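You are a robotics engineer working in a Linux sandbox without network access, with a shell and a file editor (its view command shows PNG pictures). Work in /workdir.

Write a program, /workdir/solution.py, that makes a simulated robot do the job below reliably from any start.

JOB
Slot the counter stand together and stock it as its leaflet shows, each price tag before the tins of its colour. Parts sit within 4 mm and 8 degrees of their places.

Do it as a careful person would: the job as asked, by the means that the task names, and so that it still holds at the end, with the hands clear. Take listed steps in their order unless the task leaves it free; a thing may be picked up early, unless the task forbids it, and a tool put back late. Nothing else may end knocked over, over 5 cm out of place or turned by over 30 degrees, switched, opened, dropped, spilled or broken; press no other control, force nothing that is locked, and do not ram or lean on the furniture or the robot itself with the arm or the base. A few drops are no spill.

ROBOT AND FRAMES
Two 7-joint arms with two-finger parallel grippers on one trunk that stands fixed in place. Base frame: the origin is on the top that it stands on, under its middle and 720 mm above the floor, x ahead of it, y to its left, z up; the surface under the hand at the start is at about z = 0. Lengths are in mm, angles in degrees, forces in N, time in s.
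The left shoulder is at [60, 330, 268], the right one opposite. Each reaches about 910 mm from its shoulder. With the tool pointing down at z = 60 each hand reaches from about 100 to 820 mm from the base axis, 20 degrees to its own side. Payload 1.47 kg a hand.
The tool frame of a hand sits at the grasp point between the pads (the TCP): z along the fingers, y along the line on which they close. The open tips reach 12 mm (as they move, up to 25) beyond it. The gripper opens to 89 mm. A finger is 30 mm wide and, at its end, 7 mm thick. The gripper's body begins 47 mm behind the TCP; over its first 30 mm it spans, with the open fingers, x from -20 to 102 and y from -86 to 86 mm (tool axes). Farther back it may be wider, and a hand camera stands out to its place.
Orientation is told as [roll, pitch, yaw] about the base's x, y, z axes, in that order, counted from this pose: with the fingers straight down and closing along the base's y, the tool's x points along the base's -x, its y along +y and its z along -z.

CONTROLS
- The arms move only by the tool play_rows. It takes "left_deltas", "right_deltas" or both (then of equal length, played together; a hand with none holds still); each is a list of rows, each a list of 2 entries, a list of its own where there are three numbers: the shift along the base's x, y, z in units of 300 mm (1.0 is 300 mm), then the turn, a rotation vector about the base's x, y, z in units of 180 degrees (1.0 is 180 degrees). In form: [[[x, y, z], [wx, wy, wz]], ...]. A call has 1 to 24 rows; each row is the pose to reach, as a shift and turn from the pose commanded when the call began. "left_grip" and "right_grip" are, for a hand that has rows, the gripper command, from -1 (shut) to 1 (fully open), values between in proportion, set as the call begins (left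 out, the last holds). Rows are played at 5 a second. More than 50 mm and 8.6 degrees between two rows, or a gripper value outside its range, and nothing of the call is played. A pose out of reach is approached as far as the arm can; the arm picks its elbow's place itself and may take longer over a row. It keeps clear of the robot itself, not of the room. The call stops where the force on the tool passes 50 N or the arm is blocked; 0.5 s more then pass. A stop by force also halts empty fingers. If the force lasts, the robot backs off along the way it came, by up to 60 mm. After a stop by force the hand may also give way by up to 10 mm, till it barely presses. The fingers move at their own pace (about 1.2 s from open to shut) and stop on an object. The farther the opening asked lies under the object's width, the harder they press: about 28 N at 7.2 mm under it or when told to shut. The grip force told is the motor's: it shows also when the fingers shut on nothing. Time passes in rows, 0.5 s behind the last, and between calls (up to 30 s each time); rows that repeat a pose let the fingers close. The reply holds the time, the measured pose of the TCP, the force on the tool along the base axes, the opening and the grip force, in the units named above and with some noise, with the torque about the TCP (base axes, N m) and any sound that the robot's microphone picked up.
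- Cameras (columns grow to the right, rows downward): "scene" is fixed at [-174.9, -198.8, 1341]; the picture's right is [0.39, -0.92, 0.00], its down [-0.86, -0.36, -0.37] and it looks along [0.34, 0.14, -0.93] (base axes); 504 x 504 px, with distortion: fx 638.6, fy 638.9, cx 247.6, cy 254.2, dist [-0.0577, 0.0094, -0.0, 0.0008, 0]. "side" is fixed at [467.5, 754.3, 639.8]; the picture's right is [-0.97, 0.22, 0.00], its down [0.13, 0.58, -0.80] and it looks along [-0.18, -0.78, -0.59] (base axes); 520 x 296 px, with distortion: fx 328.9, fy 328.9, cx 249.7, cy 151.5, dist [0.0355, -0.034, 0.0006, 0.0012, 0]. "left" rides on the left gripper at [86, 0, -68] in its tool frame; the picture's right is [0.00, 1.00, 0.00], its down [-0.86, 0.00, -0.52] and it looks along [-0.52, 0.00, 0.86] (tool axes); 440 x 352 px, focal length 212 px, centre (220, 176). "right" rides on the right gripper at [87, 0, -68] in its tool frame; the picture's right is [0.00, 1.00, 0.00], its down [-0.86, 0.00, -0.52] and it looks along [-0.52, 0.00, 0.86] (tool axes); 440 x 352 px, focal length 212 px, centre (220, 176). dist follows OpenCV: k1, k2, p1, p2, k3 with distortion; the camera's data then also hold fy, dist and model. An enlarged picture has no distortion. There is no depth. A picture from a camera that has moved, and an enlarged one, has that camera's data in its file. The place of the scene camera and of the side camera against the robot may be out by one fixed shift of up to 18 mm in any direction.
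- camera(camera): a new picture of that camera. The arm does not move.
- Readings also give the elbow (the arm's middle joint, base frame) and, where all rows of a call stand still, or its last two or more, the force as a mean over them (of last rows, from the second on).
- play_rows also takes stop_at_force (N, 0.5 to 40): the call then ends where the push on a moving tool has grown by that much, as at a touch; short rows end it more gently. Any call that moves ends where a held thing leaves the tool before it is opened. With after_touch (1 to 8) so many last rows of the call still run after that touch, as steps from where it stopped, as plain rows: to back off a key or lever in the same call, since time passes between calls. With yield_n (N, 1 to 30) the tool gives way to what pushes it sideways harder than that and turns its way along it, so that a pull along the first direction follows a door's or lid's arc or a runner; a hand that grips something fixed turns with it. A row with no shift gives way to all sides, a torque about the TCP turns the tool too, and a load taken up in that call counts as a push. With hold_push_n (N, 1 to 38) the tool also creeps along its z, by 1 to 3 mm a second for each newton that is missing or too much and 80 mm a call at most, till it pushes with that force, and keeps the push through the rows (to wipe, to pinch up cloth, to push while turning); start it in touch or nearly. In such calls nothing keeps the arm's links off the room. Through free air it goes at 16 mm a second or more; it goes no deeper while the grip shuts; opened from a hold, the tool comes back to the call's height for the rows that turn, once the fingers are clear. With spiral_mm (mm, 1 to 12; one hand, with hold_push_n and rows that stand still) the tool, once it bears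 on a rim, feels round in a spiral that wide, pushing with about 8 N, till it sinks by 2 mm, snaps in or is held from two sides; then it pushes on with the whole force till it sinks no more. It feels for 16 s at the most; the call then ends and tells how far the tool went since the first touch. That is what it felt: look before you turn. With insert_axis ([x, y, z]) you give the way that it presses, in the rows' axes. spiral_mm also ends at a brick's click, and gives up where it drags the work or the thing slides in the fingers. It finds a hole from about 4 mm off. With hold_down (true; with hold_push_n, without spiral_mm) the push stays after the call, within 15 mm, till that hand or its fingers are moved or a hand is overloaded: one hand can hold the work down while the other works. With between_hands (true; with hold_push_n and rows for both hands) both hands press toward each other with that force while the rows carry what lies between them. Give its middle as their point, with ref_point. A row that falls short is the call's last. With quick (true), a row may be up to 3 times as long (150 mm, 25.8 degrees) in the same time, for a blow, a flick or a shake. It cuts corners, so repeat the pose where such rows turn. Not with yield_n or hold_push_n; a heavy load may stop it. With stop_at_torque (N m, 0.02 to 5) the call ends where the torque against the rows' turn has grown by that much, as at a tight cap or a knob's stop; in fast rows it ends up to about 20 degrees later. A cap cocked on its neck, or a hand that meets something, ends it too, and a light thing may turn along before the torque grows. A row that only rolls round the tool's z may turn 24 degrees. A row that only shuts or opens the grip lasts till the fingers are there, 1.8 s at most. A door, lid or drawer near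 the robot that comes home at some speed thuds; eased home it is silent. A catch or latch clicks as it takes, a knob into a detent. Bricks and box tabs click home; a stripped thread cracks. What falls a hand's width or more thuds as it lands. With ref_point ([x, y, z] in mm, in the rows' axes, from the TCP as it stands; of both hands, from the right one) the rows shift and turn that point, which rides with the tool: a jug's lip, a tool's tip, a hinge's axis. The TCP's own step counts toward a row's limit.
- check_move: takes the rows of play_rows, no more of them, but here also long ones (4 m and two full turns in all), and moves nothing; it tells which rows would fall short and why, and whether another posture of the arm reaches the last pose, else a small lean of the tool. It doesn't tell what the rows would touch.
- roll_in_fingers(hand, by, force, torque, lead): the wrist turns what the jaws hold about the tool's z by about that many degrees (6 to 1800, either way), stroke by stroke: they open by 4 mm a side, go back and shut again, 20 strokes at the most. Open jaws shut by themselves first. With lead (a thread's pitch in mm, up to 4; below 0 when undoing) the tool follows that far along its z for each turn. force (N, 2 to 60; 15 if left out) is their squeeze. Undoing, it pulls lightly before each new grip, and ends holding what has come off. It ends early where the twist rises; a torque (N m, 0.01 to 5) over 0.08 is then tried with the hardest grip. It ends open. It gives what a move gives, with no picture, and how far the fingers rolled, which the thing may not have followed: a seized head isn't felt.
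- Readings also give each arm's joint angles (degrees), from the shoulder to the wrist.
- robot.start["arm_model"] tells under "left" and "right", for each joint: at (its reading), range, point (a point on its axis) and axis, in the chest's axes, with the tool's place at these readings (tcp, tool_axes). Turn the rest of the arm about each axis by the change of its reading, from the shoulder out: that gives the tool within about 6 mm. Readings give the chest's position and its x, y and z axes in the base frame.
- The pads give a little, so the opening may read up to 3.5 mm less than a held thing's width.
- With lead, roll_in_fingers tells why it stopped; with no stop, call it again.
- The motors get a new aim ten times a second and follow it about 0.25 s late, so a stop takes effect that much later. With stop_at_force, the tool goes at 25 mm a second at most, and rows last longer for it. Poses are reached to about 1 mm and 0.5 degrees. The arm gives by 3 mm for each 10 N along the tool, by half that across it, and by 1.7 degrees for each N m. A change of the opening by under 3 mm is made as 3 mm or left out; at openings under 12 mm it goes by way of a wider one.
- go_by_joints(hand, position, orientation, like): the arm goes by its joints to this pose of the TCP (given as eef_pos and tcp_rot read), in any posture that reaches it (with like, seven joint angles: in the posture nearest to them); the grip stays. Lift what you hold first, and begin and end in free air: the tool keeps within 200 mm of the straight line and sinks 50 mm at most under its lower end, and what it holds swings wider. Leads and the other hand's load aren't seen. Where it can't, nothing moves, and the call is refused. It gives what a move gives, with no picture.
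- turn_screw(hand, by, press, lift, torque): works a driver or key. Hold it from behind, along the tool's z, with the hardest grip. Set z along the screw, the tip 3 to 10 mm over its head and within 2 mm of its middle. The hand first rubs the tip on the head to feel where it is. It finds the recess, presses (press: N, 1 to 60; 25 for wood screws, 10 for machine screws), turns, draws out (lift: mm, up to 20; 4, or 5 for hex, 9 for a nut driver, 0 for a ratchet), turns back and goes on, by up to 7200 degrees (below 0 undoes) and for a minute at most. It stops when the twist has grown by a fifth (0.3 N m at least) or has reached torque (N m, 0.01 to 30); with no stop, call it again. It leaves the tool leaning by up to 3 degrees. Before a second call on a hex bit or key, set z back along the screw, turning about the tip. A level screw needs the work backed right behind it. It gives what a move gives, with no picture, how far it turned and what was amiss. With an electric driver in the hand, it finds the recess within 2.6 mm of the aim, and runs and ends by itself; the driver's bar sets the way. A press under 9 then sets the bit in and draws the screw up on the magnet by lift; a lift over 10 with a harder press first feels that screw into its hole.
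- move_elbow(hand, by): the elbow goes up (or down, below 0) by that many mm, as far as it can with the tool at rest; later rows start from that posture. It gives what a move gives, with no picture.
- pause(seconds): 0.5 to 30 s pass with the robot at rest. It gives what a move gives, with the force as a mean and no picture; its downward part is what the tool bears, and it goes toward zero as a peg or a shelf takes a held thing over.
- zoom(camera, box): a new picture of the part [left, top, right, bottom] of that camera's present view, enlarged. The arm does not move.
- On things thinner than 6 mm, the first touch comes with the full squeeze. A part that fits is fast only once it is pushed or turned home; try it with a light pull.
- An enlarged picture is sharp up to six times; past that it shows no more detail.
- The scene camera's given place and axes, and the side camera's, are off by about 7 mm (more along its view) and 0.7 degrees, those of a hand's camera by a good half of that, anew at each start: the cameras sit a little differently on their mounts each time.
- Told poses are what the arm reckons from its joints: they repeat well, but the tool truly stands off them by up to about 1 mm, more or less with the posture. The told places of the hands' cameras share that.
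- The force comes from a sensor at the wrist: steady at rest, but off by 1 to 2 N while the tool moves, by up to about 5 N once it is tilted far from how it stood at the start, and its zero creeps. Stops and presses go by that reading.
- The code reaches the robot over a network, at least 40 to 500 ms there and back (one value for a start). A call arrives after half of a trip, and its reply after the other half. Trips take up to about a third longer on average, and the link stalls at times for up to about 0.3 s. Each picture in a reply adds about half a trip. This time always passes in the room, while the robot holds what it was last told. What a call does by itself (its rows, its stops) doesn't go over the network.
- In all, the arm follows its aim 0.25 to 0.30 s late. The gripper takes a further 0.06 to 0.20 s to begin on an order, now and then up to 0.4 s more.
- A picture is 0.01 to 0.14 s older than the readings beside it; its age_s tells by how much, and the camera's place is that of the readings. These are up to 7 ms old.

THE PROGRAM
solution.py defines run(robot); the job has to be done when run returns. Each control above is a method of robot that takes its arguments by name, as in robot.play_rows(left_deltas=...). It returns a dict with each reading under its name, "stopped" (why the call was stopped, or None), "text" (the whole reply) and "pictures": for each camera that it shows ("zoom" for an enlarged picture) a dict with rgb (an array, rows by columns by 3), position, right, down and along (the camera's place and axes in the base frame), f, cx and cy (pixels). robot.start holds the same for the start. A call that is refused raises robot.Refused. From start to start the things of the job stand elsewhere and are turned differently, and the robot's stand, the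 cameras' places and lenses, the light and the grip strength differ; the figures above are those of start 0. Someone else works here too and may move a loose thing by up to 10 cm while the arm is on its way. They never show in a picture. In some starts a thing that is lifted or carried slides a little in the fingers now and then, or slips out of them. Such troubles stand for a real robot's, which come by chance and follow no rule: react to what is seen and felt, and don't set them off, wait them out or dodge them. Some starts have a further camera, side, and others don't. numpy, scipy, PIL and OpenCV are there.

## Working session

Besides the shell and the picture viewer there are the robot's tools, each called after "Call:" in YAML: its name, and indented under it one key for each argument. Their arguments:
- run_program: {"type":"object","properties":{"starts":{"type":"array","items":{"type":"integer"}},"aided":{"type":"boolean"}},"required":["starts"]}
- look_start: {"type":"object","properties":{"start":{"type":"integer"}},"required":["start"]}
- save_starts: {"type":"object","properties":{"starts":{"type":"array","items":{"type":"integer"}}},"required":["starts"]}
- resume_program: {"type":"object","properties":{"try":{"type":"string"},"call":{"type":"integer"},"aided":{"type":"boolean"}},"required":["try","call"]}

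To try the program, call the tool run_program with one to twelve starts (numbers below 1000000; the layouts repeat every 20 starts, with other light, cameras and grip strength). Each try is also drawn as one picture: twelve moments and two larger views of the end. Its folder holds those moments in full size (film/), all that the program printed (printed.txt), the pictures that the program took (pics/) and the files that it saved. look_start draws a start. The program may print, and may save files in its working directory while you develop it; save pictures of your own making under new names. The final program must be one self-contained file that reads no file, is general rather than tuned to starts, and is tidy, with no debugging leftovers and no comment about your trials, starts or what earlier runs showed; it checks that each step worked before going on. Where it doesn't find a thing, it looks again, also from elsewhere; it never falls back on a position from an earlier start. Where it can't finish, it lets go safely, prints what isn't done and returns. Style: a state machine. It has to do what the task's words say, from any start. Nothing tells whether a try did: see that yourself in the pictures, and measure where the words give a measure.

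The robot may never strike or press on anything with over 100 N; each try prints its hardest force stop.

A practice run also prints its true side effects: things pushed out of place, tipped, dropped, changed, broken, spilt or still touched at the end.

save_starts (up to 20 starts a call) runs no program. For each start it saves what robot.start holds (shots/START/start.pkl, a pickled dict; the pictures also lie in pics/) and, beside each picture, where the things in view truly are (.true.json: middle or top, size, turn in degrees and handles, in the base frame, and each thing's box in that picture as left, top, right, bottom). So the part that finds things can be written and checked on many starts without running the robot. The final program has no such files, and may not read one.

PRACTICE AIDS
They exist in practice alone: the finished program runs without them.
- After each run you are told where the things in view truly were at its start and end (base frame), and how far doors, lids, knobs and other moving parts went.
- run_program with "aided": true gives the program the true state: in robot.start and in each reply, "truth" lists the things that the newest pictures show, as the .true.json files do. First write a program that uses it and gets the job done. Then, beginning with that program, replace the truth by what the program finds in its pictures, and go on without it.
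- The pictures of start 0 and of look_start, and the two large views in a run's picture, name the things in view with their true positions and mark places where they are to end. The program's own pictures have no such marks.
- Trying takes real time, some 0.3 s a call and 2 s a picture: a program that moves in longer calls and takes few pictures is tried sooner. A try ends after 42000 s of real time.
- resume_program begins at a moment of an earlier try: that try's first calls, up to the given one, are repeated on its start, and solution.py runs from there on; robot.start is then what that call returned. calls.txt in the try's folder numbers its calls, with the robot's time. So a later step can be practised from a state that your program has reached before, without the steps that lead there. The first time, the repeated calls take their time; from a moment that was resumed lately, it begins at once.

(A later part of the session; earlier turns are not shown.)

```bash
cd /workdir && cat src/40_vision.py src/50_arm.py
```

```text
# ------------------------------------------------------------------ vision

# Under white light: log(red / green) and log(blue / green), the share of both that is
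# left in glare, and the greatest brightness against the table's.
COLOURS = {"strawberry": (0.95, -0.17, 0.3, 2), "pandan": (-1.2, -0.03, 0.17, 2), "vanilla": (0.12, -0.38, 0.6, 2),
           "red": (1.4, -0.2, 0.3, 1), "brown": (0.45, -0.25, 0.6, 0.6), "orange": (0.62, -1.0, 0.65, 2),
           "cream": (0.12, -0.34, 0.65, 2), "wood": (0.27, -0.6, 0.65, 1.2), "grey": (0, 0, 0.65, 0.55),
           "blue": (-0.2, 1.1, 0.5, 1), "paper": (0.02, -0.1, 0.65, 2)}
ANY_WAY = np.ones(6)


def told_pose(picture):
    return frame(picture["position"], picture["down"], picture["along"])


class Camera:
    """A camera; `pose` is how it truly sits against its told place."""

    def __init__(self, name, picture):
        self.name, self.pose, self.cast = name, np.eye(4), np.zeros(2)
        self.whole = View(Station(self, told_pose(picture)), picture)
        self.balance(self.whole)

    def balance(self, view):
        """Learn the colour cast from the bright, pale parts of a wide view."""
        pale = (view.brightness > 0.6) & (norm(view.chroma) < 0.4)
        if pale.any():
            self.cast = np.median(view.chroma[pale], axis=0)


class Station:
    """Where a camera stood for one or more views, and what parts of the robot were in the way."""

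    def __init__(self, camera, pose, screens=()):
        self.camera, self.pose, self.screens = camera, pose, list(screens)


class View:
    """A picture, and how things in the model show in it."""

    def __init__(self, station, picture):
        self.station, self.camera = station, station.camera
        self.focal, self.centre = picture["f"], np.array([picture["cx"], picture["cy"]]) - 0.5
        self.rgb = cv2.GaussianBlur(np.asarray(picture["rgb"], np.float32), (0, 0), 0.7)
        self.size = np.array(self.rgb.shape[1::-1])
        self.maps = {}

    @property
    def eye(self):
        return self.station.pose @ self.camera.pose

    def pixels(self, points):
        local = apply(inv(self.eye), points.reshape(-1, 3)).reshape(points.shape)
        return self.centre + local[..., :2] * (self.focal / np.maximum(local[..., 2:], 1))

    def rays(self, pixels):
        """Directions through the pixels, in the camera's axes."""
        return np.column_stack([(pixels - self.centre) / self.focal, np.ones(len(pixels))])

    def pixel_size(self, points):
        return np.maximum(apply(inv(self.eye), points)[..., 2], 20) / self.focal

    def read(self, image, points):
        """The image's values where the points show; zero outside it."""
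        back = inv(self.eye)
        across, down, depth = back[:3, :3] @ points.reshape(-1, 3).T + back[:3, 3:]
        scale = self.focal / np.maximum(depth, 1)
        column, row = across * scale + self.centre[0] + 0.5, down * scale + self.centre[1] + 0.5
        inside = np.flatnonzero((column > 0) & (column < self.size[0]) & (row > 0) & (row < self.size[1]))
        values = np.zeros(depth.shape + image.shape[2:], np.float32)
        values[inside] = image[row[inside].astype(int), column[inside].astype(int)]
        return values.reshape(points.shape[:-1] + image.shape[2:])

    def sees(self, points, bodies, own=None):
        pixels = self.pixels(points)
        seen = ((pixels > 3) & (pixels < self.size - 4)).all(-1)
        for body in [*bodies, *self.station.screens]:
            if seen.any():
                seen[seen] = ~body.hides(self.eye[:3, 3], points[seen], -0.3 if body is own else 1.2)
        return seen

    # colours

    @cached_property
    def chroma(self):
        logs = np.log(self.rgb + 6)
        return logs[..., ::2] - logs[..., 1:2]

    @cached_property
    def brightness(self):
        return self.rgb.max(-1) / max(np.percentile(self.rgb[::4, ::4].max(-1), 90), 1)

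    def likeness(self, colour):
        """For each pixel, from 0 to 1, how well it has that colour, in light or in shade."""
        if colour not in self.maps:
            *tint, palest, brightest = COLOURS[colour]
            chroma = self.chroma - self.camera.cast
            depth = np.clip(chroma @ tint / max(np.dot(tint, tint), 1e-6), palest, 2.2)
            off = norm(chroma - depth[..., None] * tint) / (0.07 + 0.17 * depth * max(norm(tint), 0.3))
            self.maps[colour] = np.float32((self.brightness < brightest) / (1 + off**4))
        return self.maps[colour]

    def beside(self, colour):
        """For each pixel, how much an edge there speaks for a thing of that colour."""
        if ("beside", colour) not in self.maps:
            near = cv2.dilate(cv2.blur(self.likeness(colour), (3, 3)), np.ones((7, 7)))
            self.maps["beside", colour] = np.minimum(0.3 + near, 1)
        return self.maps["beside", colour]

    # edges

    @cached_property
    def slopes(self):
        """The squared colour gradient, with its direction as a doubled angle, against the grain."""
        across, down = cv2.Sobel(self.rgb, -1, 1, 0) / 8, cv2.Sobel(self.rgb, -1, 0, 1) / 8
        slopes = np.dstack([(across**2 - down**2).sum(-1), 2 * (across * down).sum(-1)])
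        return slopes / np.float32(np.clip(8 * np.percentile(norm(slopes[::3, ::3]), 35), 0.8, 12))

    def edge_map(self, colour, blur):
        """Thin edges by that colour, with their directions, spread over about `blur` pixels."""
        if "thin" not in self.maps:
            power = norm(self.slopes)
            crest = (power / (cv2.dilate(power, np.ones((3, 3))) + 1e-6)) ** 3
            self.maps["thin"] = self.slopes * (crest / (power + 2))[..., None]
        blur = 1.5 ** max(round(np.log(blur) / np.log(1.5)), 0)
        if (colour, blur) not in self.maps:
            edges = self.maps["thin"] * self.beside(colour)[..., None]
            spread = cv2.GaussianBlur(edges, (0, 0), blur) * np.float32(1.8 * blur)
            self.maps[colour, blur] = spread / np.maximum(norm(spread), 1)[..., None]
        return self.maps[colour, blur]

    def outline(self, body, bodies):
        """The body's edge points in sight, their directions (camera axes) and normals in the picture."""
        into_view = inv(self.eye) @ body.pose
        dots, ways = body.shape.edges(inv(into_view)[:3, 3])
        ways = ways @ into_view[:3, :3].T
        planes = np.cross(unit(apply(into_view, dots)), ways)
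        kept = (norm(planes) > 0.2) & self.sees(apply(body.pose, dots), bodies, body)
        return dots[kept], ways[kept], unit(planes[kept, :2])

    def match(self, body, bodies, reach):
        """Edge points of the body, the sight plane of the picture's edge by each, and where there is one."""
        dots, ways, normals = self.outline(body, bodies)
        if not len(dots):
            return dots, ways, np.zeros(0, bool)
        points = apply(body.pose, dots)
        pixels, reach = self.pixels(points), np.clip(reach / self.pixel_size(points), 1.5, 40)[:, None]
        steps = span(np.ceil(reach.max()) + 1, 1)
        spots = np.float32(pixels[:, None] + steps[:, None] * normals[:, None])
        slopes = cv2.remap(self.slopes, spots, None, cv2.INTER_CUBIC)
        strength = np.sqrt(np.maximum(2 * (slopes * doubled(normals)[:, None]).sum(-1) - norm(slopes), 0))
        before, at, after = strength[:, :-2], strength[:, 1:-1], strength[:, 2:]
        offsets = steps[1:-1] + 0.5 * (after - before) / np.maximum(2 * at - before - after, 1e-6)
        merit = ((at >= before) & (at > after) & (at > 1) & (np.abs(offsets) < reach)) * at / (at + 2)
        merit *= cv2.remap(self.beside(body.colour), spots[:, 1:-1], None, cv2.INTER_LINEAR)
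        merit /= 1 + 2 * (offsets / reach) ** 2
        offset = np.take_along_axis(offsets, merit.argmax(-1)[:, None], -1)
        return dots, unit(np.cross(self.rays(pixels + offset * normals), ways)), merit.max(-1) > 0


def doubled(normals):
    return np.stack([normals[..., 0] ** 2 - normals[..., 1] ** 2, 2 * normals[..., 0] * normals[..., 1]], -1)


def thinned(count, most):
    """Indices of at most so many of `count` items, evenly spread."""
    return np.linspace(0, count - 1, min(count, most)).astype(int)


def leverage(pose, points, normals):
    """How far a shift or turn of the pose, in its own axes, moves the points along the normals."""
    moments = np.radians(np.cross(points - pose[:3, 3], normals))
    return np.hstack([normals @ pose[:3, :3], moments @ pose[:3, :3]])


def fit(views, shown, bodies, play, reaches=(2.5, 1.5, 1, 0.7)):
    """Move things until the edges of the `shown` bodies lie on those in the views.

    `play` gives, for each body, view or camera that may move, how far it may well
    be off in each of its own six directions. Returns the same for what doubt is left.
    """
    things = list(play)
    starts, scale = [thing.pose for thing in things], np.concatenate([play[thing] for thing in things])
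    state = np.zeros(len(scale))
    for reach in reaches:
        matches = [(view, body, *view.match(body, bodies, reach)) for view in views for body in shown]
        for _ in range(4):
            stiffness, pull = np.eye(len(state)), -state
            for view, body, dots, planes, found in matches:
                points, normals = apply(body.pose, dots[found]), planes[found] @ view.eye[:3, :3].T
                misses, grain = ((points - view.eye[:3, 3]) * normals).sum(-1), view.pixel_size(points)
                rows = np.zeros((len(points), len(things), 6))
                for index, thing in enumerate(things):
                    if thing in (body, body.base):
                        rows[:, index] = leverage(thing.pose, points, normals)
                    elif thing in (view.station, view.camera):
                        rows[:, index] = -leverage(view.eye, points, normals)
                rows = rows.reshape(len(points), len(state)) * scale
                weights = (1 + (misses / np.maximum(0.6 * reach, grain)) ** 2) ** -2 / (0.5 + 2 * grain**2)
                stiffness, pull = stiffness + rows.T * weights @ rows, pull - rows.T @ (weights * misses)
            state = state + np.linalg.solve(stiffness, pull)
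            for thing, start, step in zip(things, starts, (state * scale).reshape(-1, 6)):
                thing.pose = start @ pose_of(step[:3], step[3:])
    return dict(zip(things, (np.sqrt(np.diag(inv(stiffness))) * scale).reshape(-1, 6)))


def evidence(views, body, bodies, poses, blur):
    """How well the edges, and how well the colour, bear out each of the poses near the body's own."""
    total, weight = np.zeros((2, len(poses))), 0.1
    for view in views:
        dots, _, normals = view.outline(body, bodies)
        skin = body.shape.skin[view.sees(apply(body.pose, body.shape.skin), bodies, body)]
        if len(dots) and len(skin):
            some, share = thinned(len(dots), 200), min(4 * len(dots) / len(body.shape.dots), 1)
            edges = view.edge_map(body.colour, blur / view.pixel_size(body.place))
            edges = view.read(edges, apply(poses, dots[some]))
            colour = view.read(view.likeness(body.colour), apply(poses, skin[thinned(len(skin), 80)]))
            total += share * np.array([(edges * doubled(normals[some])).sum(-1).mean(-1), colour.mean(-1)])
            weight += share
    return total / weight


def merit_of(views, body, bodies):
    """From 0 to 1, how plainly the views show the body where the model has it."""
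    return np.sqrt(max(evidence(views, body, bodies, body.pose[None], 0.6).prod(), 0))


def share_in_sight(views, body, bodies):
    return sum(len(view.outline(body, bodies)[0]) for view in views) / len(body.shape.dots)


def scan(views, body, bodies, poses, blur):
    """Put the body in the one of the poses that best suits the views."""
    body.pose = poses[evidence(views, body, bodies, poses, blur).mean(0).argmax()]


def climb(views, body, bodies, play, rounds=6):
    """Move the body, within about its play, to where it best suits the views; returns its merit there."""
    chance, size = np.random.default_rng(0), norm(body.shape.high - body.shape.low) / 2
    start, state = body.pose, np.zeros(6)
    for turn in range(rounds):
        states = state + chance.normal(size=(300, 6)) * np.linspace(0, 1, 300)[:, None] ** 0.6 * 0.62**turn
        poses = start @ pose_of(*np.split(states * play, 2, axis=1))
        blur = max(0.3 * 0.62**turn * max(*play[:3], size * np.radians(max(play[3:]))), 0.5)
        best = (evidence(views, body, bodies, poses, blur).mean(0) - 0.002 * (states**2) @ (play > 0)).argmax()
        body.pose, state = poses[best], states[best]
    fit(views, [body], bodies, {body: play / 2}, (2, 1))
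    return merit_of(views, body, bodies)


def open_pixels(view, body, bodies, height):
    """1 for each pixel where the body could show at that height, and not be taken for a like one."""
    others = [other for other in bodies if other is not body]
    alike = [other for other in others if other.colour and body.colour
             and norm(np.subtract(COLOURS[other.colour], COLOURS[body.colour])[:2]) < 0.5
             and (other.colour == "grey") == (body.colour == "grey")]
    columns, rows = (np.arange(1.5, size, 4) for size in view.size)
    eye, rays = view.eye[:3, 3], view.rays(grid(rows, columns)[:, ::-1]) @ view.eye[:3, :3].T
    rays *= (height - eye[2]) / np.minimum(rays[:, 2:], -0.1)
    free = view.sees(eye + rays, others)
    for other in alike:
        free &= ~other.hides(eye, eye + 2 * rays, 2)
    return cv2.resize(np.float32(free).reshape(len(rows), -1), tuple(view.size), interpolation=cv2.INTER_NEAREST)


def search(views, body, bodies, places, turns, play, tries=4):
    """Put the body where it best suits the views, from among the places and turns; returns its merit."""
    shape = body.shape
    marks, some = shape.skin[thinned(len(shape.skin), 40)], thinned(len(shape.dots), 90)
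    masks = [open_pixels(view, body, bodies, places[:, 2].mean() + 2) for view in views]
    maps = [np.dstack([mask * view.likeness(body.colour), mask]) for view, mask in zip(views, masks)]

    def coloured(points):
        hits, counts = sum(view.read(image, points).mean(-2) for view, image in zip(views, maps)).T
        return hits / (counts + 0.5)

    def edged(poses):
        dots, ends = apply(poses, shape.dots[some]), apply(poses, shape.dots[some] + shape.ways[some])
        hits = counts = 0
        for view, mask in zip(views, masks):
            edges = view.edge_map(body.colour, 0.35 * max(play[:3]) / view.pixel_size(dots[0, 0])) * mask[..., None]
            hits -= (view.read(edges, dots) * doubled(unit(view.pixels(ends) - view.pixels(dots)))).sum(-1).mean(-1)
            counts += view.read(mask, dots).mean(-1)
        return hits / (counts + 0.5)

    cloud = np.random.default_rng(0).permutation(apply(turns, marks).reshape(-1, 3))[:32]
    places = places[np.argsort(-coloured(places[:, None] + 0.8 * cloud))[:16000 // len(turns)]]
    poses = (pose_of(places)[:, None] @ turns).reshape(-1, 4, 4)
    poses = poses[np.argsort(-coloured(apply(poses, marks)))[:5000]]
    spots = apply(poses, marks)
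    scores, results = coloured(spots) + 1.5 * edged(poses), []
    bodies = [other for other in bodies if other is not body] + [body]
    for _ in range(min(tries, len(poses))):
        body.pose = poses[scores.argmax()]
        scores[norm(spots - spots[scores.argmax()]).mean(-1) < 2 * max(play[:3])] = -1
        merit = climb(views, body, bodies, play)
        taken = any(other.colour == body.colour and other.distance(body.place[None])[0] < 3 for other in bodies[:-1])
        results.append((0 if taken else merit, body.pose))
    merit, body.pose = max(results, key=lambda result: result[0])
    return merit


def read_plan_view(views, leaflet, bodies, poses):
    """Put the leaflet where its picture from above shows best; returns the flavours' order and a score."""
    def spots(xs, ys):
        return apply(poses @ PLAN_VIEW, PLAN_SCALE * grid(xs, ys, [0]))

    discs, dark = spots((-RING_X, 0, RING_X), (-RING_Y, RING_Y)), spots((-93, -31, 31, 93), (-78, -48, 18, 48, 80))
    tints, darkness, weight = 0, 0, 0.3
    for view in views:
        seen = view.read(open_pixels(view, leaflet, bodies, 45), discs).min(-1)
        likeness = np.dstack([cv2.blur(view.likeness(flavour), (3, 3)) for flavour in FLAVOURS])
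        tints = tints + seen[:, None, None] * view.read(likeness, discs)
        darkness = darkness + seen * (view.read(view.brightness, dark) < 0.5).mean(-1)
        weight = weight + seen
    columns = (tints / weight[:, None, None]).reshape(-1, 3, 2, 3).min(2)
    orders = list(itertools.permutations(range(3)))
    scores = np.array([(columns[:, range(3), order].prod(-1) * darkness / weight) ** 0.25 for order in orders])
    order, best = np.unravel_index(scores.argmax(), scores.shape)
    leaflet.pose = poses[best]
    return [FLAVOURS[index] for index in orders[order]], scores.max()


# -------------------------------------------------------------------- arms

class Setback(Exception):
    """A step did not work; the state machine looks again and tries anew."""


class Unseen(Setback):
    """Something could not be brought into view."""


def ball_gaps(middles, radii, others, other_radii):
    """Least gap, for each set of balls in middles (n, k, 3), to the other balls."""
    squares = ((middles**2).sum(-1)[..., None] + (others**2).sum(-1)[..., None, :]
               - 2 * middles @ np.swapaxes(others, -1, -2))
    return (np.sqrt(np.maximum(squares, 0)) - radii[:, None] - other_radii).min((-1, -2))


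def room_for(middles, radii, bodies, within=40):
    """Least gap, up to `within`, from each set of balls (n, k, 3) to the bodies."""
    room = np.full(len(middles), float(within))
    reach = within + np.max(radii)
    low, high = middles.min(1) - reach, middles.max(1) + reach
    for body in bodies:
        corners = body.corners
        near = ((low < corners.max(0)) & (high > corners.min(0))).all(-1) & (room > -5)
        if near.any():
            room[near] = np.minimum(room[near], (body.distance(middles[near], reach) - radii).min(-1))
    return room


def hand_room(tools, gap, bodies, within=40):
    """Least gap from the gripper, at each tool pose, to the bodies and the table."""
    middles, radii = gripper_balls(round(gap))
    middles = apply(tools, middles)
    return np.minimum(room_for(middles, radii, bodies, within), (middles[..., 2] - radii).min(-1))


class Balls:
    """An arm's links as they stand in a camera's way."""

    def __init__(self, middles, radii):
        self.middles, self.radii = middles, radii

    def hides(self, eye, points, grown):
        rays, middles = unit(points - eye), self.middles - eye
        nearest = np.clip(rays @ middles.T, 0, norm(points - eye)[:, None])[..., None] * rays[:, None]
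        return (norm(nearest - middles) < self.radii + grown).any(-1)


class Arm:
    """One arm: its readings, its clearance in the model, and its moves."""

    TRAVEL_ROOM, LEAST_ROOM = 25, 12
    RESTS = ([(swing, -45, 0, 105, 0, 120) for swing in (-35, 0)]
             + [(swing, -15, 0, 70, 0, 125) for swing in (-10, -35, -65, -95, -125)])

    def __init__(self, cell, hand):
        self.cell, self.hand = cell, hand
        self.load, self.hold = None, None  # the part in the fingers and its pose in the tool frame
        self.sore_spots = []  # tool poses at which something went wrong

    def reading(self, name):
        return np.array(self.cell.readings[f"{self.hand}_{name}"], float)

    @property
    def other(self):
        return next(arm for arm in self.cell.arms.values() if arm is not self)

    @property
    def tool(self):
        turn = Rotation.from_euler("xyz", self.reading("tcp_rot"), degrees=True)
        return pose_of(self.reading("eef_pos"), turn.as_rotvec(degrees=True)) @ DOWN

    @property
    def joints(self):
        return self.reading("joint angles")

    @property
    def gap(self):
        return float(np.clip(self.reading("finger_gap"), 0, FULL_GAP))

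    @property
    def force(self):
        return self.reading("ft_force")

    def screens(self):
        """The parts of this arm that may hide something."""
        return [Balls(*arm_balls(self.hand, self.joints))] + [
            Body("gripper", shape, pose=self.tool) for shape in (fingers(round(self.gap)), HOUSING)]

    # clearance

    def hand_balls(self, tools):
        """A few large balls round the gripper and its load."""
        balls = np.array([(0, 14, 0, 26), (0, -14, 0, 26), (0, 36, -48, 28), (0, -36, -48, 28),
                          (0, 0, -105, 54), (88, 0, -80, 24)], float)
        balls[:4, 1] += np.sign(balls[:4, 1]) * max(self.gap - 50, 0) * 0.6
        if self.load is not None:
            spots = grid(*(span(half - 14, 30) if half > 25 else [0] for half in self.load.shape.high))
            balls = np.vstack([balls, np.column_stack([apply(self.hold, spots), np.full(len(spots), 22)])])
        return apply(tools, balls[:, :3]), balls[:, 3]

    def balls(self, joints):
        """Balls round the whole arm, from its column to its load."""
        links, hand = arm_balls(self.hand, joints), self.hand_balls(link_poses(self.hand, joints)[-1])
        return np.concatenate([links[0], hand[0]], -2), np.concatenate([links[1], hand[1]])

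    def elbow_room(self, joints, other_joints):
        """Least gap, in each posture, to the other arm in the given one."""
        return ball_gaps(*self.balls(joints), *self.other.balls(other_joints)) - SELF_MARGIN

    def link_room(self, joints, bodies):
        """Least gap, in each posture, from the links to the bodies and from the hand to its own column."""
        middles, radii = self.balls(joints)
        column, links = len(LINK_BALLS[0] + LINK_BALLS[1]), sum(map(len, LINK_BALLS.values()))
        return np.minimum(room_for(middles[:, column:links], radii[column:links], bodies),
                          ball_gaps(middles[:, links:], radii[links:], middles[:, :column], radii[:column]))

    def room(self, joints, alone=False):
        """Least gap, in each posture, from the arm, its hand and its load to anything else."""
        tools, bodies = link_poses(self.hand, joints)[-1], self.cell.obstacles()
        room = np.minimum(self.link_room(joints, bodies), hand_room(tools, self.gap, bodies))
        if not alone:
            room = np.minimum(room, self.elbow_room(joints, self.other.joints))
        if self.load is not None:
            points = apply(tools @ self.hold, self.load.shape.feelers[::2])
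            room = np.minimum(room, np.minimum(room_for(points, 0, bodies), points[..., 2].min(-1)))
        return room

    # routes

    def stretch(self, start, end):
        """Postures, some 20 mm or 4 degrees of the tool apart, on the straight way in joint space."""
        tools = link_poses(self.hand, np.linspace(start, end, 11))[-1]
        shift, turn = apart(tools[:-1], tools[1:])
        return np.linspace(start, end, int(np.maximum(shift / 20, turn / 4).sum()) + 3)

    def route(self, goal, alone=False):
        """Postures that lead from here to the goal posture with room all round, or None."""
        ends = np.array([self.joints, goal])
        end_tools, end_room = link_poses(self.hand, ends)[-1], self.room(ends, alone)
        stops = list(ends)
        for tool, joints in zip(end_tools, ends):
            raised = posture(self.hand, moved(tool, np.outer((50, 110, 180, 260), Z)))
            stops += [stop for stop in raised if np.abs(stop - joints).max() < 70]
        for swing, roll in ((ends[0, 0], ends[0, 6]), (goal[0], goal[6]), (42, ends[0, 6]),
                            (42, goal[6]), (42, ends[:, 6].mean())):
            stops += [np.array([swing, -38, 0, 120, 0, 98, roll]), np.array([swing, -12, 0, 92, 0, 100, roll])]

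        @lru_cache(maxsize=None)
        def free(first, second, wanted):
            joints = self.stretch(stops[first], stops[second])
            need = np.full(len(joints), float(wanted))
            for tool, room in zip(end_tools, end_room):
                shift, turn = apart(tool, link_poses(self.hand, joints)[-1])
                need = np.minimum(need, min(0.7 * room, room - 2) + 0.003 * wanted * (shift + 2 * turn))
            return all((self.room(joints[start::3], alone) >= need[start::3]).all() for start in range(3))

        costs = np.abs((np.array(stops)[:, None] - stops) * [1.6, 1.4, 1, 1.4, 1, 1, 1])
        costs = costs.max(-1) + 0.2 * costs.sum(-1) + 15
        if self.load is not None:
            costs += 0.3 * link_poses(self.hand, stops)[-1][:, 2, 3]
        ways = [(0, *vias, 1) for count in range(4) for vias in itertools.permutations(range(2, len(stops)), count)]
        ways.sort(key=lambda way: costs[way[:-1], way[1:]].sum())
        for wanted, way in itertools.product((self.TRAVEL_ROOM, self.LEAST_ROOM), ways):
            legs = list(zip(way[:-1], way[1:]))
            if all(free(*pair, wanted) for pair in legs[-1:] + legs[:-1]):
                return np.array(stops)[list(way)]
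        return None

    # moves by the joints

    def follow(self, way):
        if way is None:
            raise Setback(f"the {self.hand} arm has no free way")
        for start, end in zip(way[:-1], way[1:]):
            count = int(np.ceil(np.abs((end - start) / [55, 50, 60, 60, 90, 90, 170]).max()))
            for joints in np.linspace(start, end, count + 1)[1:]:
                tool = link_poses(self.hand, joints)[-1]
                turn = Rotation.from_matrix((tool @ DOWN)[:3, :3]).as_euler("xyz", degrees=True)
                reply = self.cell.call("go_by_joints", hand=self.hand, position=tool[:3, 3].tolist(),
                                       orientation=turn.tolist(), like=joints.tolist())
                if reply["stopped"] or apart(self.tool, tool)[0] > 8:
                    raise Setback(f"the {self.hand} arm was stopped on its way")

    def travel(self, goal, *later):
        """Go through free air to a posture; the other arm makes way, also for the later ones."""
        needed = np.array([goal, *later])
        if np.isnan(needed).any():
            raise Setback(f"a pose is out of the {self.hand} arm's reach")
        way = self.route(goal) if self.elbow_room(needed, self.other.joints).min() > self.TRAVEL_ROOM else None
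        if way is None:
            way = self.route(goal, alone=True)
            if way is not None:
                self.other.make_way(np.vstack([needed, *map(self.stretch, way[:-1], way[1:])]))
                way = self.route(goal)
        self.follow(way)

    def rests(self):
        """Drawn-in postures beside the work, with the wrist's roll as it is."""
        return np.array([(*rest, np.clip(self.joints[6], -140, 140)) for rest in self.RESTS])

    def make_way(self, postures):
        """Go to a rest that leaves room for these postures of the other arm."""
        rests = sorted(self.rests(), key=lambda rest: -min(self.other.elbow_room(postures, rest).min(), 60))
        if np.abs(rests[0] - self.joints).max() > 5:
            self.follow(next((way for way in map(self.route, rests) if way is not None), None))

    def park(self):
        self.make_way(self.other.joints[None])

    def draw_in(self):
        """Bring the hand up and back to its own column, through the space that the arm fills."""
        out = self.tool[:3, 3] - shoulder(self.hand)
        swing = SENSE[self.hand] * np.degrees(np.arctan2(out[1], out[0]))
        self.follow(np.array([self.joints, [swing, *self.rests()[0, 1:]]]))

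    # moves of the tool

    def play(self, tools, gap=None, **options):
        """Go through the tool poses, a row each; True if the robot stopped the move."""
        if gap is not None:
            options[f"{self.hand}_grip"] = float(np.clip(2 * gap / FULL_GAP - 1, -1, 1))
        for first in range(0, len(tools), 22):
            here = self.tool
            rows = [[((tool[:3, 3] - here[:3, 3]) / 300).tolist(), (turn_of(tool @ inv(here)) / 180).tolist()]
                    for tool in tools[first:first + 22]]
            if self.cell.call("play_rows", **{f"{self.hand}_deltas": rows}, **options)["stopped"]:
                return True
            if apart(self.tool, tools[first:first + 22][-1])[0] > 8 + 0.4 * options.get("stop_at_force", 0):
                raise Setback(f"the {self.hand} arm fell short of its way")
        return False

    def glide(self, tool, step=30, **options):
        """Go straight to the tool pose, `step` mm a row; True if the robot stopped the move."""
        here = self.tool
        shift, turn = tool[:3, 3] - here[:3, 3], turn_of(inv(here) @ tool)
        count = int(max(norm(shift) / step, norm(turn) / min(7.5, step))) + 1
        parts = np.arange(1, count + 1)[:, None] / count
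        return self.play(moved(here @ pose_of(turn=parts * turn), parts * shift), **options)

    def settle(self, tool):
        """Take out what error is left after a move."""
        for _ in range(2):
            if norm((self.tool - tool)[:2, 3]) > 0.8 or apart(self.tool, tool)[1] > 0.6:
                self.glide(tool)

    def feel_to(self, tool, step=5, force=6):
        """Go straight to the tool pose, slowly; something in the way is a setback."""
        if self.glide(tool, step, stop_at_force=force):
            raise Setback(f"the {self.hand} hand met something")

    def set_gap(self, gap):
        if abs(gap - self.gap) > 1:
            self.play([self.tool], gap)

    def rise(self):
        """Lift the hand straight out of any tight place."""
        tools = moved(self.tool, np.outer(np.arange(0, 260, 20), way_up(self.tool)))
        joints = posture(self.hand, tools)
        joints[0] = self.joints
        tools, joints = tools[~np.isnan(joints[:, 0])], joints[~np.isnan(joints[:, 0])]
        free = np.minimum(self.room(joints, alone=True), self.TRAVEL_ROOM).argmax()
        if free:
            with suppress(Setback):
                self.glide(tools[free], 10)
```

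```bash
cd /workdir && cat src/60_cell.py src/65_seats.py src/70_grips.py src/85_planner.py
```

```text
# -------------------------------------------------------------------- cell

class Cell:
    """The robot, its cameras, and the model of what stands round it."""

    def __init__(self, robot):
        self.robot, self.readings = robot, dict(robot.start)
        self.arms = {hand: Arm(self, hand) for hand in HANDS}
        self.cameras = {name: Camera(name, picture) for name, picture in robot.start["pictures"].items()}
        self.mounts = {hand: inv(arm.tool) @ self.cameras[hand].whole.eye for hand, arm in self.arms.items()}
        self.bodies = [Body("pole", POLE, pose=np.eye(4))]
        self.keep_out = [HEAD, LOW_ZONE, TALL_ZONE]

    def call(self, control, **arguments):
        try:
            reply = getattr(self.robot, control)(**arguments)
        except self.robot.Refused as refusal:
            raise Setback(f"{control} was refused: {refusal}") from refusal
        self.readings.update(reply)
        for arm in self.arms.values():
            if arm.load is not None:
                arm.load.pose = arm.tool @ arm.hold
        return reply

    def known(self):
        return [body for body in self.bodies if body.own_pose is not None]

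    def obstacles(self):
        loads = [arm.load for arm in self.arms.values()]
        return [body for body in self.known() if body not in loads] + [
            Body("zone", shape, pose=np.eye(4)) for shape in self.keep_out]

    def station(self, name):
        camera = self.cameras[name]
        if name in HANDS:
            camera.whole.station.pose = self.arms[name].tool @ self.mounts[name]
        return Station(camera, camera.whole.station.pose,
                       [screen for arm in self.arms.values() for screen in arm.screens()])

    def shoot(self, station, points=None, grain=0.5):
        """Up to four enlarged views that cover the points, at about `grain` mm a pixel or finer."""
        whole = station.camera.whole
        boxes = [np.r_[0, 0, whole.size]]
        if points is not None:
            pixels, margin = whole.pixels(points), 2 + 8 / whole.pixel_size(points.mean(0))
            low = np.clip(pixels.min(0) - margin, 0, whole.size)
            size = np.clip(pixels.max(0) + margin, 0, whole.size) - low
            zoom = np.clip(whole.pixel_size(points.mean(0)) / grain, 1, 6)
            counts = np.clip(np.ceil(size * zoom / whole.size - 0.2), 1, 2)
            half = whole.size * np.clip((size / counts / whole.size).max(), 1 / 6, 1) / 2
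            middles = np.clip(low + (grid(*map(np.arange, counts)) + 0.5) * size / counts, half, whole.size - half)
            boxes = np.hstack([middles - half, middles + half])
        return [View(station, self.call("zoom", camera=station.camera.name, box=box.tolist())["pictures"]["zoom"])
                for box in boxes]

    def viewpoints(self, arm, points, towards):
        """Postures from which the arm's camera sees the points, each with a cost, the best first."""
        middle = (points.min(0) + points.max(0)) / 2
        nearest = max(1.7 * norm(points - middle).max(), 190)
        ways = grid(np.arange(0, 360, 20), (15, 30, 45, 60))
        ways = np.vstack([Rotation.from_euler("ZY", ways, degrees=True).apply(Z), unit(towards)])
        offsets = np.vstack([ways * (nearest + more) for more in (0, 70, 160, 270)])
        bodies = [*self.known(), Balls(*arm_balls(arm.other.hand, arm.other.joints)), *arm.other.screens()[1:]]
        here = arm.tool @ self.mounts[arm.hand]
        into_tool = inv(self.mounts[arm.hand] @ pose_of(turn=10 * X))
        rolls = pose_of(turn=np.outer(np.arange(0, 360, 20), Z))
        joints, costs = [], []
        for index, offset in enumerate([here[:3, 3] - middle, *offsets]):
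            astray = angle(offset, np.array(towards)).min()
            if astray > 75:
                continue
            tools = frame(middle + offset, X, -offset) @ rolls @ into_tool if index else arm.tool[None]
            postures = posture(arm.hand, tools) if index else arm.joints[None]
            usable = ~np.isnan(postures[:, 0])
            if not usable.any():
                continue
            hidden = np.any([body.hides(middle + offset, points, -0.3) for body in bodies], 0)
            local = apply(inv(tools[usable] @ self.mounts[arm.hand]), points)
            beside = (np.abs(local[..., :2] / np.maximum(local[..., 2:], 1) + (0, 0.2)) > (1, 0.62)).any(-1)
            joints.append(postures[usable])
            costs.append(astray + 90 * (hidden | beside).mean(-1) + 0.03 * norm(offset) + 10 * bool(index)
                         + 0.05 * np.abs(postures[usable] - arm.joints).max(-1)
                         + 0.1 * angle(tools[usable, :3, 2], -Z)
                         + 0.08 * np.maximum(SENSE[arm.hand] * tools[usable, 1, 3], 0))
        if not costs:
            return []
        joints, costs = np.vstack(joints), np.concatenate(costs)
        return [(costs[index], arm, joints[index]) for index in np.argsort(costs)]

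    def look(self, points, towards, arms=None, busy=None):
        """Bring a hand's camera to where it sees the points, from about one of the directions.

        With `busy`, the other arm stays where it is and keeps room for these postures.
        """
        choices = [choice for arm in arms or self.arms.values()
                   for choice in self.viewpoints(arm, points[thinned(len(points), 60)], towards)]
        tries = 0
        for _, arm, joints in sorted(choices, key=lambda choice: choice[0]):
            if busy is not None and arm.other.elbow_room(busy, joints).min() < 35:
                continue
            if np.array_equal(joints, arm.joints):
                return self.station(arm.hand)
            if tries < 5 and arm.room(joints[None], busy is None)[0] > 35:
                tries += 1
                if arm.route(joints, busy is None) is not None:
                    arm.travel(joints)
                    return self.station(arm.hand)
        raise Unseen("no place to look from")


# ------------------------------------------------------------------- seats

@dataclass
class Seat:
    """A part's place in the stand, in the foot's frame."""
    name: str
    pose: np.ndarray
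    lead: float  # how far above its place the part begins to be guided
    pushes: tuple = (15, 30)  # the forces to try in pressing it home
    part: Body = None
    tries: int = 0

    def poses(self, shape):
        """The part's poses in this seat that look alike, each with a cost for facing another way."""
        turns = span(180, 18)[1:] if shape is TIN else np.array([0] if shape is SIDE else [0, 180])
        return [(self.pose @ pose_of(turn=turn * Z), 0.06 * abs(turn)) for turn in turns]

    def watched_from(self, foot):
        """Directions from which a part in this seat shows its face."""
        turns = (-35, 0, 35, 145, 180, 215) if "board" in self.name else (-50, -25, 0, 25, 50)
        return [(foot.pose @ self.pose @ pose_of(turn=turn * Z))[:3, :3] @ (0, -1, 0.9) for turn in turns]


def seats_for(flavours):
    """The seats in the order of the leaflet's steps, for the flavours from left to right."""
    seats = [Seat("side board", pose_of((x, 0, GROOVE_FLOOR + SIDE.high[2]), 90 * Z), GROOVE_TOP - GROOVE_FLOOR)
             for x in (-GROOVE_X, GROOVE_X)]
    for name in ("header", "middle", "front"):
        (y, floor), (height, depth) = SIDE_SLOTS[name], CROSS_BOARDS[name]
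        top = GROOVE_FLOOR + SIDE.high[2] + floor - depth + height
        seats.append(Seat(f"{name} board", pose_of((0, y, top - height / 2)), side_rim(y + 5) - floor + depth))
    columns = list(zip(flavours, (-RING_X, 0, RING_X)))
    seats += [Seat(f"{flavour} tag", pose_of((x, y, top + TAG_BRIDGE - TAG_HALF[2])), 2 * TAG_HALF[2] - TAG_BRIDGE)
              for flavour, x in columns]
    return seats + [Seat(f"{flavour} tin", pose_of((x, row, floor + TIN_HEIGHT / 2)), RING_HEIGHT, (8, 16))
                    for row, floor in ((RING_Y, STEP_TOP), (-RING_Y, PLATE_TOP)) for flavour, x in columns]


# ------------------------------------------------------------------- grips

MOST_LEAN = 66


@dataclass
class Grips:
    """Ways to hold a shape: tool poses in its frame, its width between the pads, and costs."""
    poses: np.ndarray
    width: float
    play: float  # by how much the fingers stand wider before and after
    costs: np.ndarray


def grips_on(shape, turns, play, anchor, leans, offsets, depths, least_area):
    """Grips with the pads across the shape's y axis, turned about its z axis by each of `turns`."""
    start = pose_of(turn=turns[0] * Z)
    corners = apply(inv(start), shape.corners)
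    width, outline = np.ptp(corners[:, 1]), ConvexHull(corners[:, ::2]).equations
    face = grid(*(np.arange(low + 0.5, high) for low, high in zip(corners.min(0)[::2], corners.max(0)[::2])))
    face = np.insert(face[(face @ outline[:, :2].T + outline[:, 2] < 0).all(-1)], 1, 0, axis=1)
    poses, costs = [], []
    for lean, offset in itertools.product(leans, offsets):
        tool = pose_of(anchor, lean * Y) @ pose_of(offset * X) @ DOWN
        local = apply(inv(tool), face)
        under_pad = np.abs(local[:, 0]) < 14
        for depth in depths if under_pad.any() else ():
            tip = local[under_pad, 2].min() + depth
            touched = face[under_pad & (local[:, 2] < tip - 1)]
            if len(touched) >= least_area:
                lever = abs(touched[:, 0].mean() - face[:, 0].mean())
                poses.append(tool @ pose_of((tip - tip_reach(width)) * Z))
                costs.append(0.5 * lever + 0.25 * abs(lean) + 40 * least_area / len(touched))
    poses = yaws(turns)[:, None, None] @ np.array(poses) @ yaws([0, 180])[:, None]
    return Grips(poses.reshape(-1, 4, 4), width, play, np.tile(costs, 2 * len(turns)))


@lru_cache(maxsize=None)
def grips_for(shape):
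    if shape is TIN:
        return [grips_on(TIN, np.arange(0, 180, 18), 4, 38 * Z, span(54, 9), [0], (18, 24, 31, 38), 330)]
    if shape is TAG:
        leans = np.r_[span(60, 7.5), 112.5 + span(37.5, 12.5), span(37.5, 12.5) - 112.5]
        return [grips_on(TAG, [0], 6, 8 * Z, span(50, 10), span(30, 6), (8, 12, 16, 21, 27), 110),
                grips_on(TAG, [90], 6, 0 * Z, leans, span(20, 4), np.arange(7, 23, 1.5), 45)]
    anchor = (11, 0, side_rim(11) - 10) if shape is SIDE else (shape.high[2] - 10) * Z
    return [grips_on(shape, [0], 8, anchor, span(50, 10), span(60, 15), (16, 22, 30, 37), 380)]


@dataclass
class Move:
    """How a part gets to a goal: by which arm and in which grip."""
    cost: float
    part: Body
    goal: np.ndarray
    arm: Arm
    grip: np.ndarray
    width: float
    play: float
    seat: Seat = None  # none where the part is only put aside
    slides: bool = False  # whether it stays in its row of the rack


def way_up(tools):
    """The steepest direction along the pads."""
    across = tools[..., :3, 1]
    return unit(Z - across * across[..., 2:])


def clear_height(shape, pose, bodies):
    """How far the shape has to be lifted from the pose to have room all round."""
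    heights = np.arange(55, 240, 15)
    rooms = room_for(apply(moved(pose, np.outer(heights, Z)), shape.feelers), 0, bodies)
    return heights[rooms < 20].max(initial=heights[0] - 15) + 15


def handicaps(arm, tools, gap, height, bodies):
    """What it costs to come down by `height` to each tool pose with that opening; inf if it can't be done."""
    _, firsts, repeats = np.unique(tools.reshape(-1, 16).round(1) + 0.0, axis=0,
                                   return_index=True, return_inverse=True)
    tools = tools[firsts]
    leans = angle(tools[:, :3, 2], -Z)
    lowest = apply(tools, fingers(round(gap)).corners)[..., 2].min(-1)
    costs = np.where((leans < MOST_LEAN) & (lowest > 1.5), 0.2 * leans, np.inf)
    for spot in arm.sore_spots:
        costs += np.clip(60 - np.add(*apart(spot, tools)), 0, 45)
    for lift in (0, height, height / 2):
        left = np.flatnonzero(costs < np.inf)
        if len(left):
            joints = posture(arm.hand, moved(tools[left], lift * way_up(tools[left])))
            costs[left[np.isnan(joints[:, 0])]] = np.inf
            left, joints = left[costs[left] < np.inf], joints[costs[left] < np.inf]
        for first in range(0, len(left), 200):
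            some, postures = left[first:first + 200], joints[first:first + 200]
            others = np.max([arm.elbow_room(postures, rest) for rest in arm.other.rests()[2:]], 0)
            links = np.minimum(arm.link_room(postures, bodies), others) - 4
            hand = hand_room(link_poses(arm.hand, postures)[-1], gap, bodies, 8) - 1
            costs[some] += np.where((links > 0) & (hand > 0), 20 * np.clip(1 - links / 30, 0, 1) ** 2
                                    + 35 * np.clip(1 - hand / 5, 0, 1) ** 2, np.inf)
    return costs[repeats.ravel()]


def best_move(arms, part, goals, bodies, by_ends=False):
    """The cheapest Move of the part to one of the goals (pose, cost) among the other bodies, or None."""
    best = Move(np.inf, *[None] * 6)
    for arm, grips in itertools.product(arms if goals else (), grips_for(part.shape)[:2 if by_ends else 1]):
        poses, extras = (np.array(column) for column in zip(*goals))
        gap, lifts = grips.width + grips.play, [clear_height(part.shape, pose, bodies) for pose in (part.pose, poses[0])]
        picks = np.full(len(grips.costs), np.inf)
        apt = np.flatnonzero(angle(poses[:, None, 2, :3], -grips.poses[:, :3, 2]).min(0) < MOST_LEAN)
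        picks[apt] = grips.costs[apt] + handicaps(arm, part.pose @ grips.poses[apt], gap, lifts[0], [*bodies, part])
        bounds = (extras[:, None] + picks).ravel()
        for pairs in np.array_split(np.argsort(bounds), len(bounds) // 400 + 1):
            pairs = pairs[bounds[pairs] < best.cost]
            if not len(pairs):
                break
            ends, holds = poses[pairs // len(picks)], grips.poses[pairs % len(picks)]
            costs = bounds[pairs] + handicaps(arm, ends @ holds, gap, lifts[1], bodies)
            if costs.min() < best.cost:
                best = Move(costs.min(), part, ends[costs.argmin()], arm, holds[costs.argmin()], grips.width, grips.play)
    return best if best.arm else None


# ----------------------------------------------------------------- planner

class Planner:
    """Chooses the next move: a part into its seat, or else whatever makes that possible."""

    SLIDE = 108  # how far a board can be slid along its row of the rack and still stand

    def __init__(self, cell, layout):
        self.cell, self.layout = cell, layout

    def move_to(self, part, goals, without=(), by_ends=False):
        bodies = [body for body in self.cell.obstacles() if body is not part and body not in without]
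        return best_move(self.cell.arms.values(), part, goals, bodies, by_ends)

    def spare_goals(self, part, tilts=(0,)):
        """Poses on the bare table with room all round, each with a cost."""
        places = grid(np.arange(130, 500, 15), np.arange(-540, 200, 15), [30])
        others = [body for body in self.cell.known() if body is not part]
        room = np.min([room_for(places[:, None] + np.outer((-25, 10, 60), Z), 0, others, 100)]
                      + [norm((places - shoulder(hand))[:, :2]) - 140 for hand in HANDS], 0)
        costs = np.where(room > 45, 0.05 * norm(places - part.place) + 0.5 * (100 - room)
                         + 0.3 * np.maximum(250 - norm(places - self.layout.foot.place), 0), np.inf)
        goals = []
        while len(goals) < 70 * len(tilts) and costs.min() < np.inf:
            place = places[costs.argmin()]
            for tilt, turn in itertools.product(tilts, span(180, 18)[1:]):
                pose = pose_of(place, (heading(part.pose) + turn) * Z) @ pose_of(turn=tilt * X)
                goals.append((moved(pose, -apply(pose, part.shape.corners)[:, 2].min() * Z),
                              costs.min() + 0.05 * abs(turn)))
            costs[norm(places - place) < 90] = np.inf
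        return goals

    def lying_goals(self, tag):
        """Spare poses, flat on the table, from which a leaning gripper can stand the tag up."""
        goals = [goal for goal in self.spare_goals(tag, (90, -90)) if sum(apart(goal[0], tag.pose)) > 45]
        bodies = [body for body in self.cell.obstacles() if body is not tag]
        tools = np.reshape([frame(pose[:3, 3] + 8 * Z, end * pose[:3, 0], -Z - pose[:3, 2]) @ pose_of(-28 * Z)
                            for end in (-1, 1) for pose, _ in goals], (-1, 4, 4))
        later = np.reshape([handicaps(arm, tools, 50, 55, bodies) for arm in self.cell.arms.values()], (4, -1))
        return [(pose, cost + 3 * more) for (pose, cost), more in zip(goals, later.min(0)) if more < np.inf]

    def advance(self, part, seat, without=()):
        """A move into the seat, or one that sets an ill-placed tag down where it can be taken better."""
        goals = [(self.layout.foot.pose @ pose, cost) for pose, cost in seat.poses(part.shape)]
        move = self.move_to(part, goals, without)
        if move:
            move.seat = seat
        elif part.shape is TAG and not self.layout.on_rail(part):
            move = (self.move_to(part, self.spare_goals(part), without, by_ends=True)
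                    or self.move_to(part, self.lying_goals(part), without, by_ends=True))
        return move

    def clear_way(self, part, seat):
        """A move that takes away a neighbour which leaves the gripper no room at the part."""
        loose = [other for other in self.layout.parts
                 if other is not part and other.base is None and other.pose is not None]
        near = sorted((other.distance(part.corners, 90).min(), index) for index, other in enumerate(loose))
        blockers = [loose[index] for distance, index in near if distance < 90]
        if not self.advance(part, seat, blockers):
            return None
        for other in blockers[::-1]:
            fewer = [blocker for blocker in blockers if blocker is not other]
            if fewer and self.advance(part, seat, fewer):
                blockers = fewer
        moves = (self.slide(blocker, part, seat) if blocker in self.layout.boards
                 else self.move_to(blocker, self.spare_goals(blocker), by_ends=True) for blocker in blockers)
        return next(filter(None, moves), None)

    def slide(self, board, part, seat):
        """The move along its row of the rack by which a board best makes room for a part."""
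        start, rack, options = board.pose, self.layout.rack.pose, []
        for end in (-self.SLIDE, self.SLIDE):
            goal = moved(start, (end - apply(inv(rack), board.place)[0]) * rack[:3, 0])
            others = [body for body in self.cell.known() if body not in (board, self.layout.rack)]
            if room_for(apply(goal, board.shape.feelers)[None], 0, others)[0] > 20:
                move = self.move_to(board, [(goal, 0)])
                board.pose = goal
                after = self.advance(part, seat)
                board.pose = start
                if move and after:
                    move.cost, move.slides = move.cost + after.cost, True
                    options.append(move)
        return min(options, key=lambda move: move.cost, default=None)

    def next_move(self, seat):
        parts = [part for part in self.layout.parts if part.name == seat.name and part.base is None]
        moves = list(filter(None, (self.advance(part, seat) for part in parts)))
        move = (min(moves, key=lambda move: move.cost, default=None)
                or next(filter(None, (self.clear_way(part, seat) for part in parts)), None))
        if move is None:
            raise Setback(f"there is no way to take the {seat.name}")
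        return move
```

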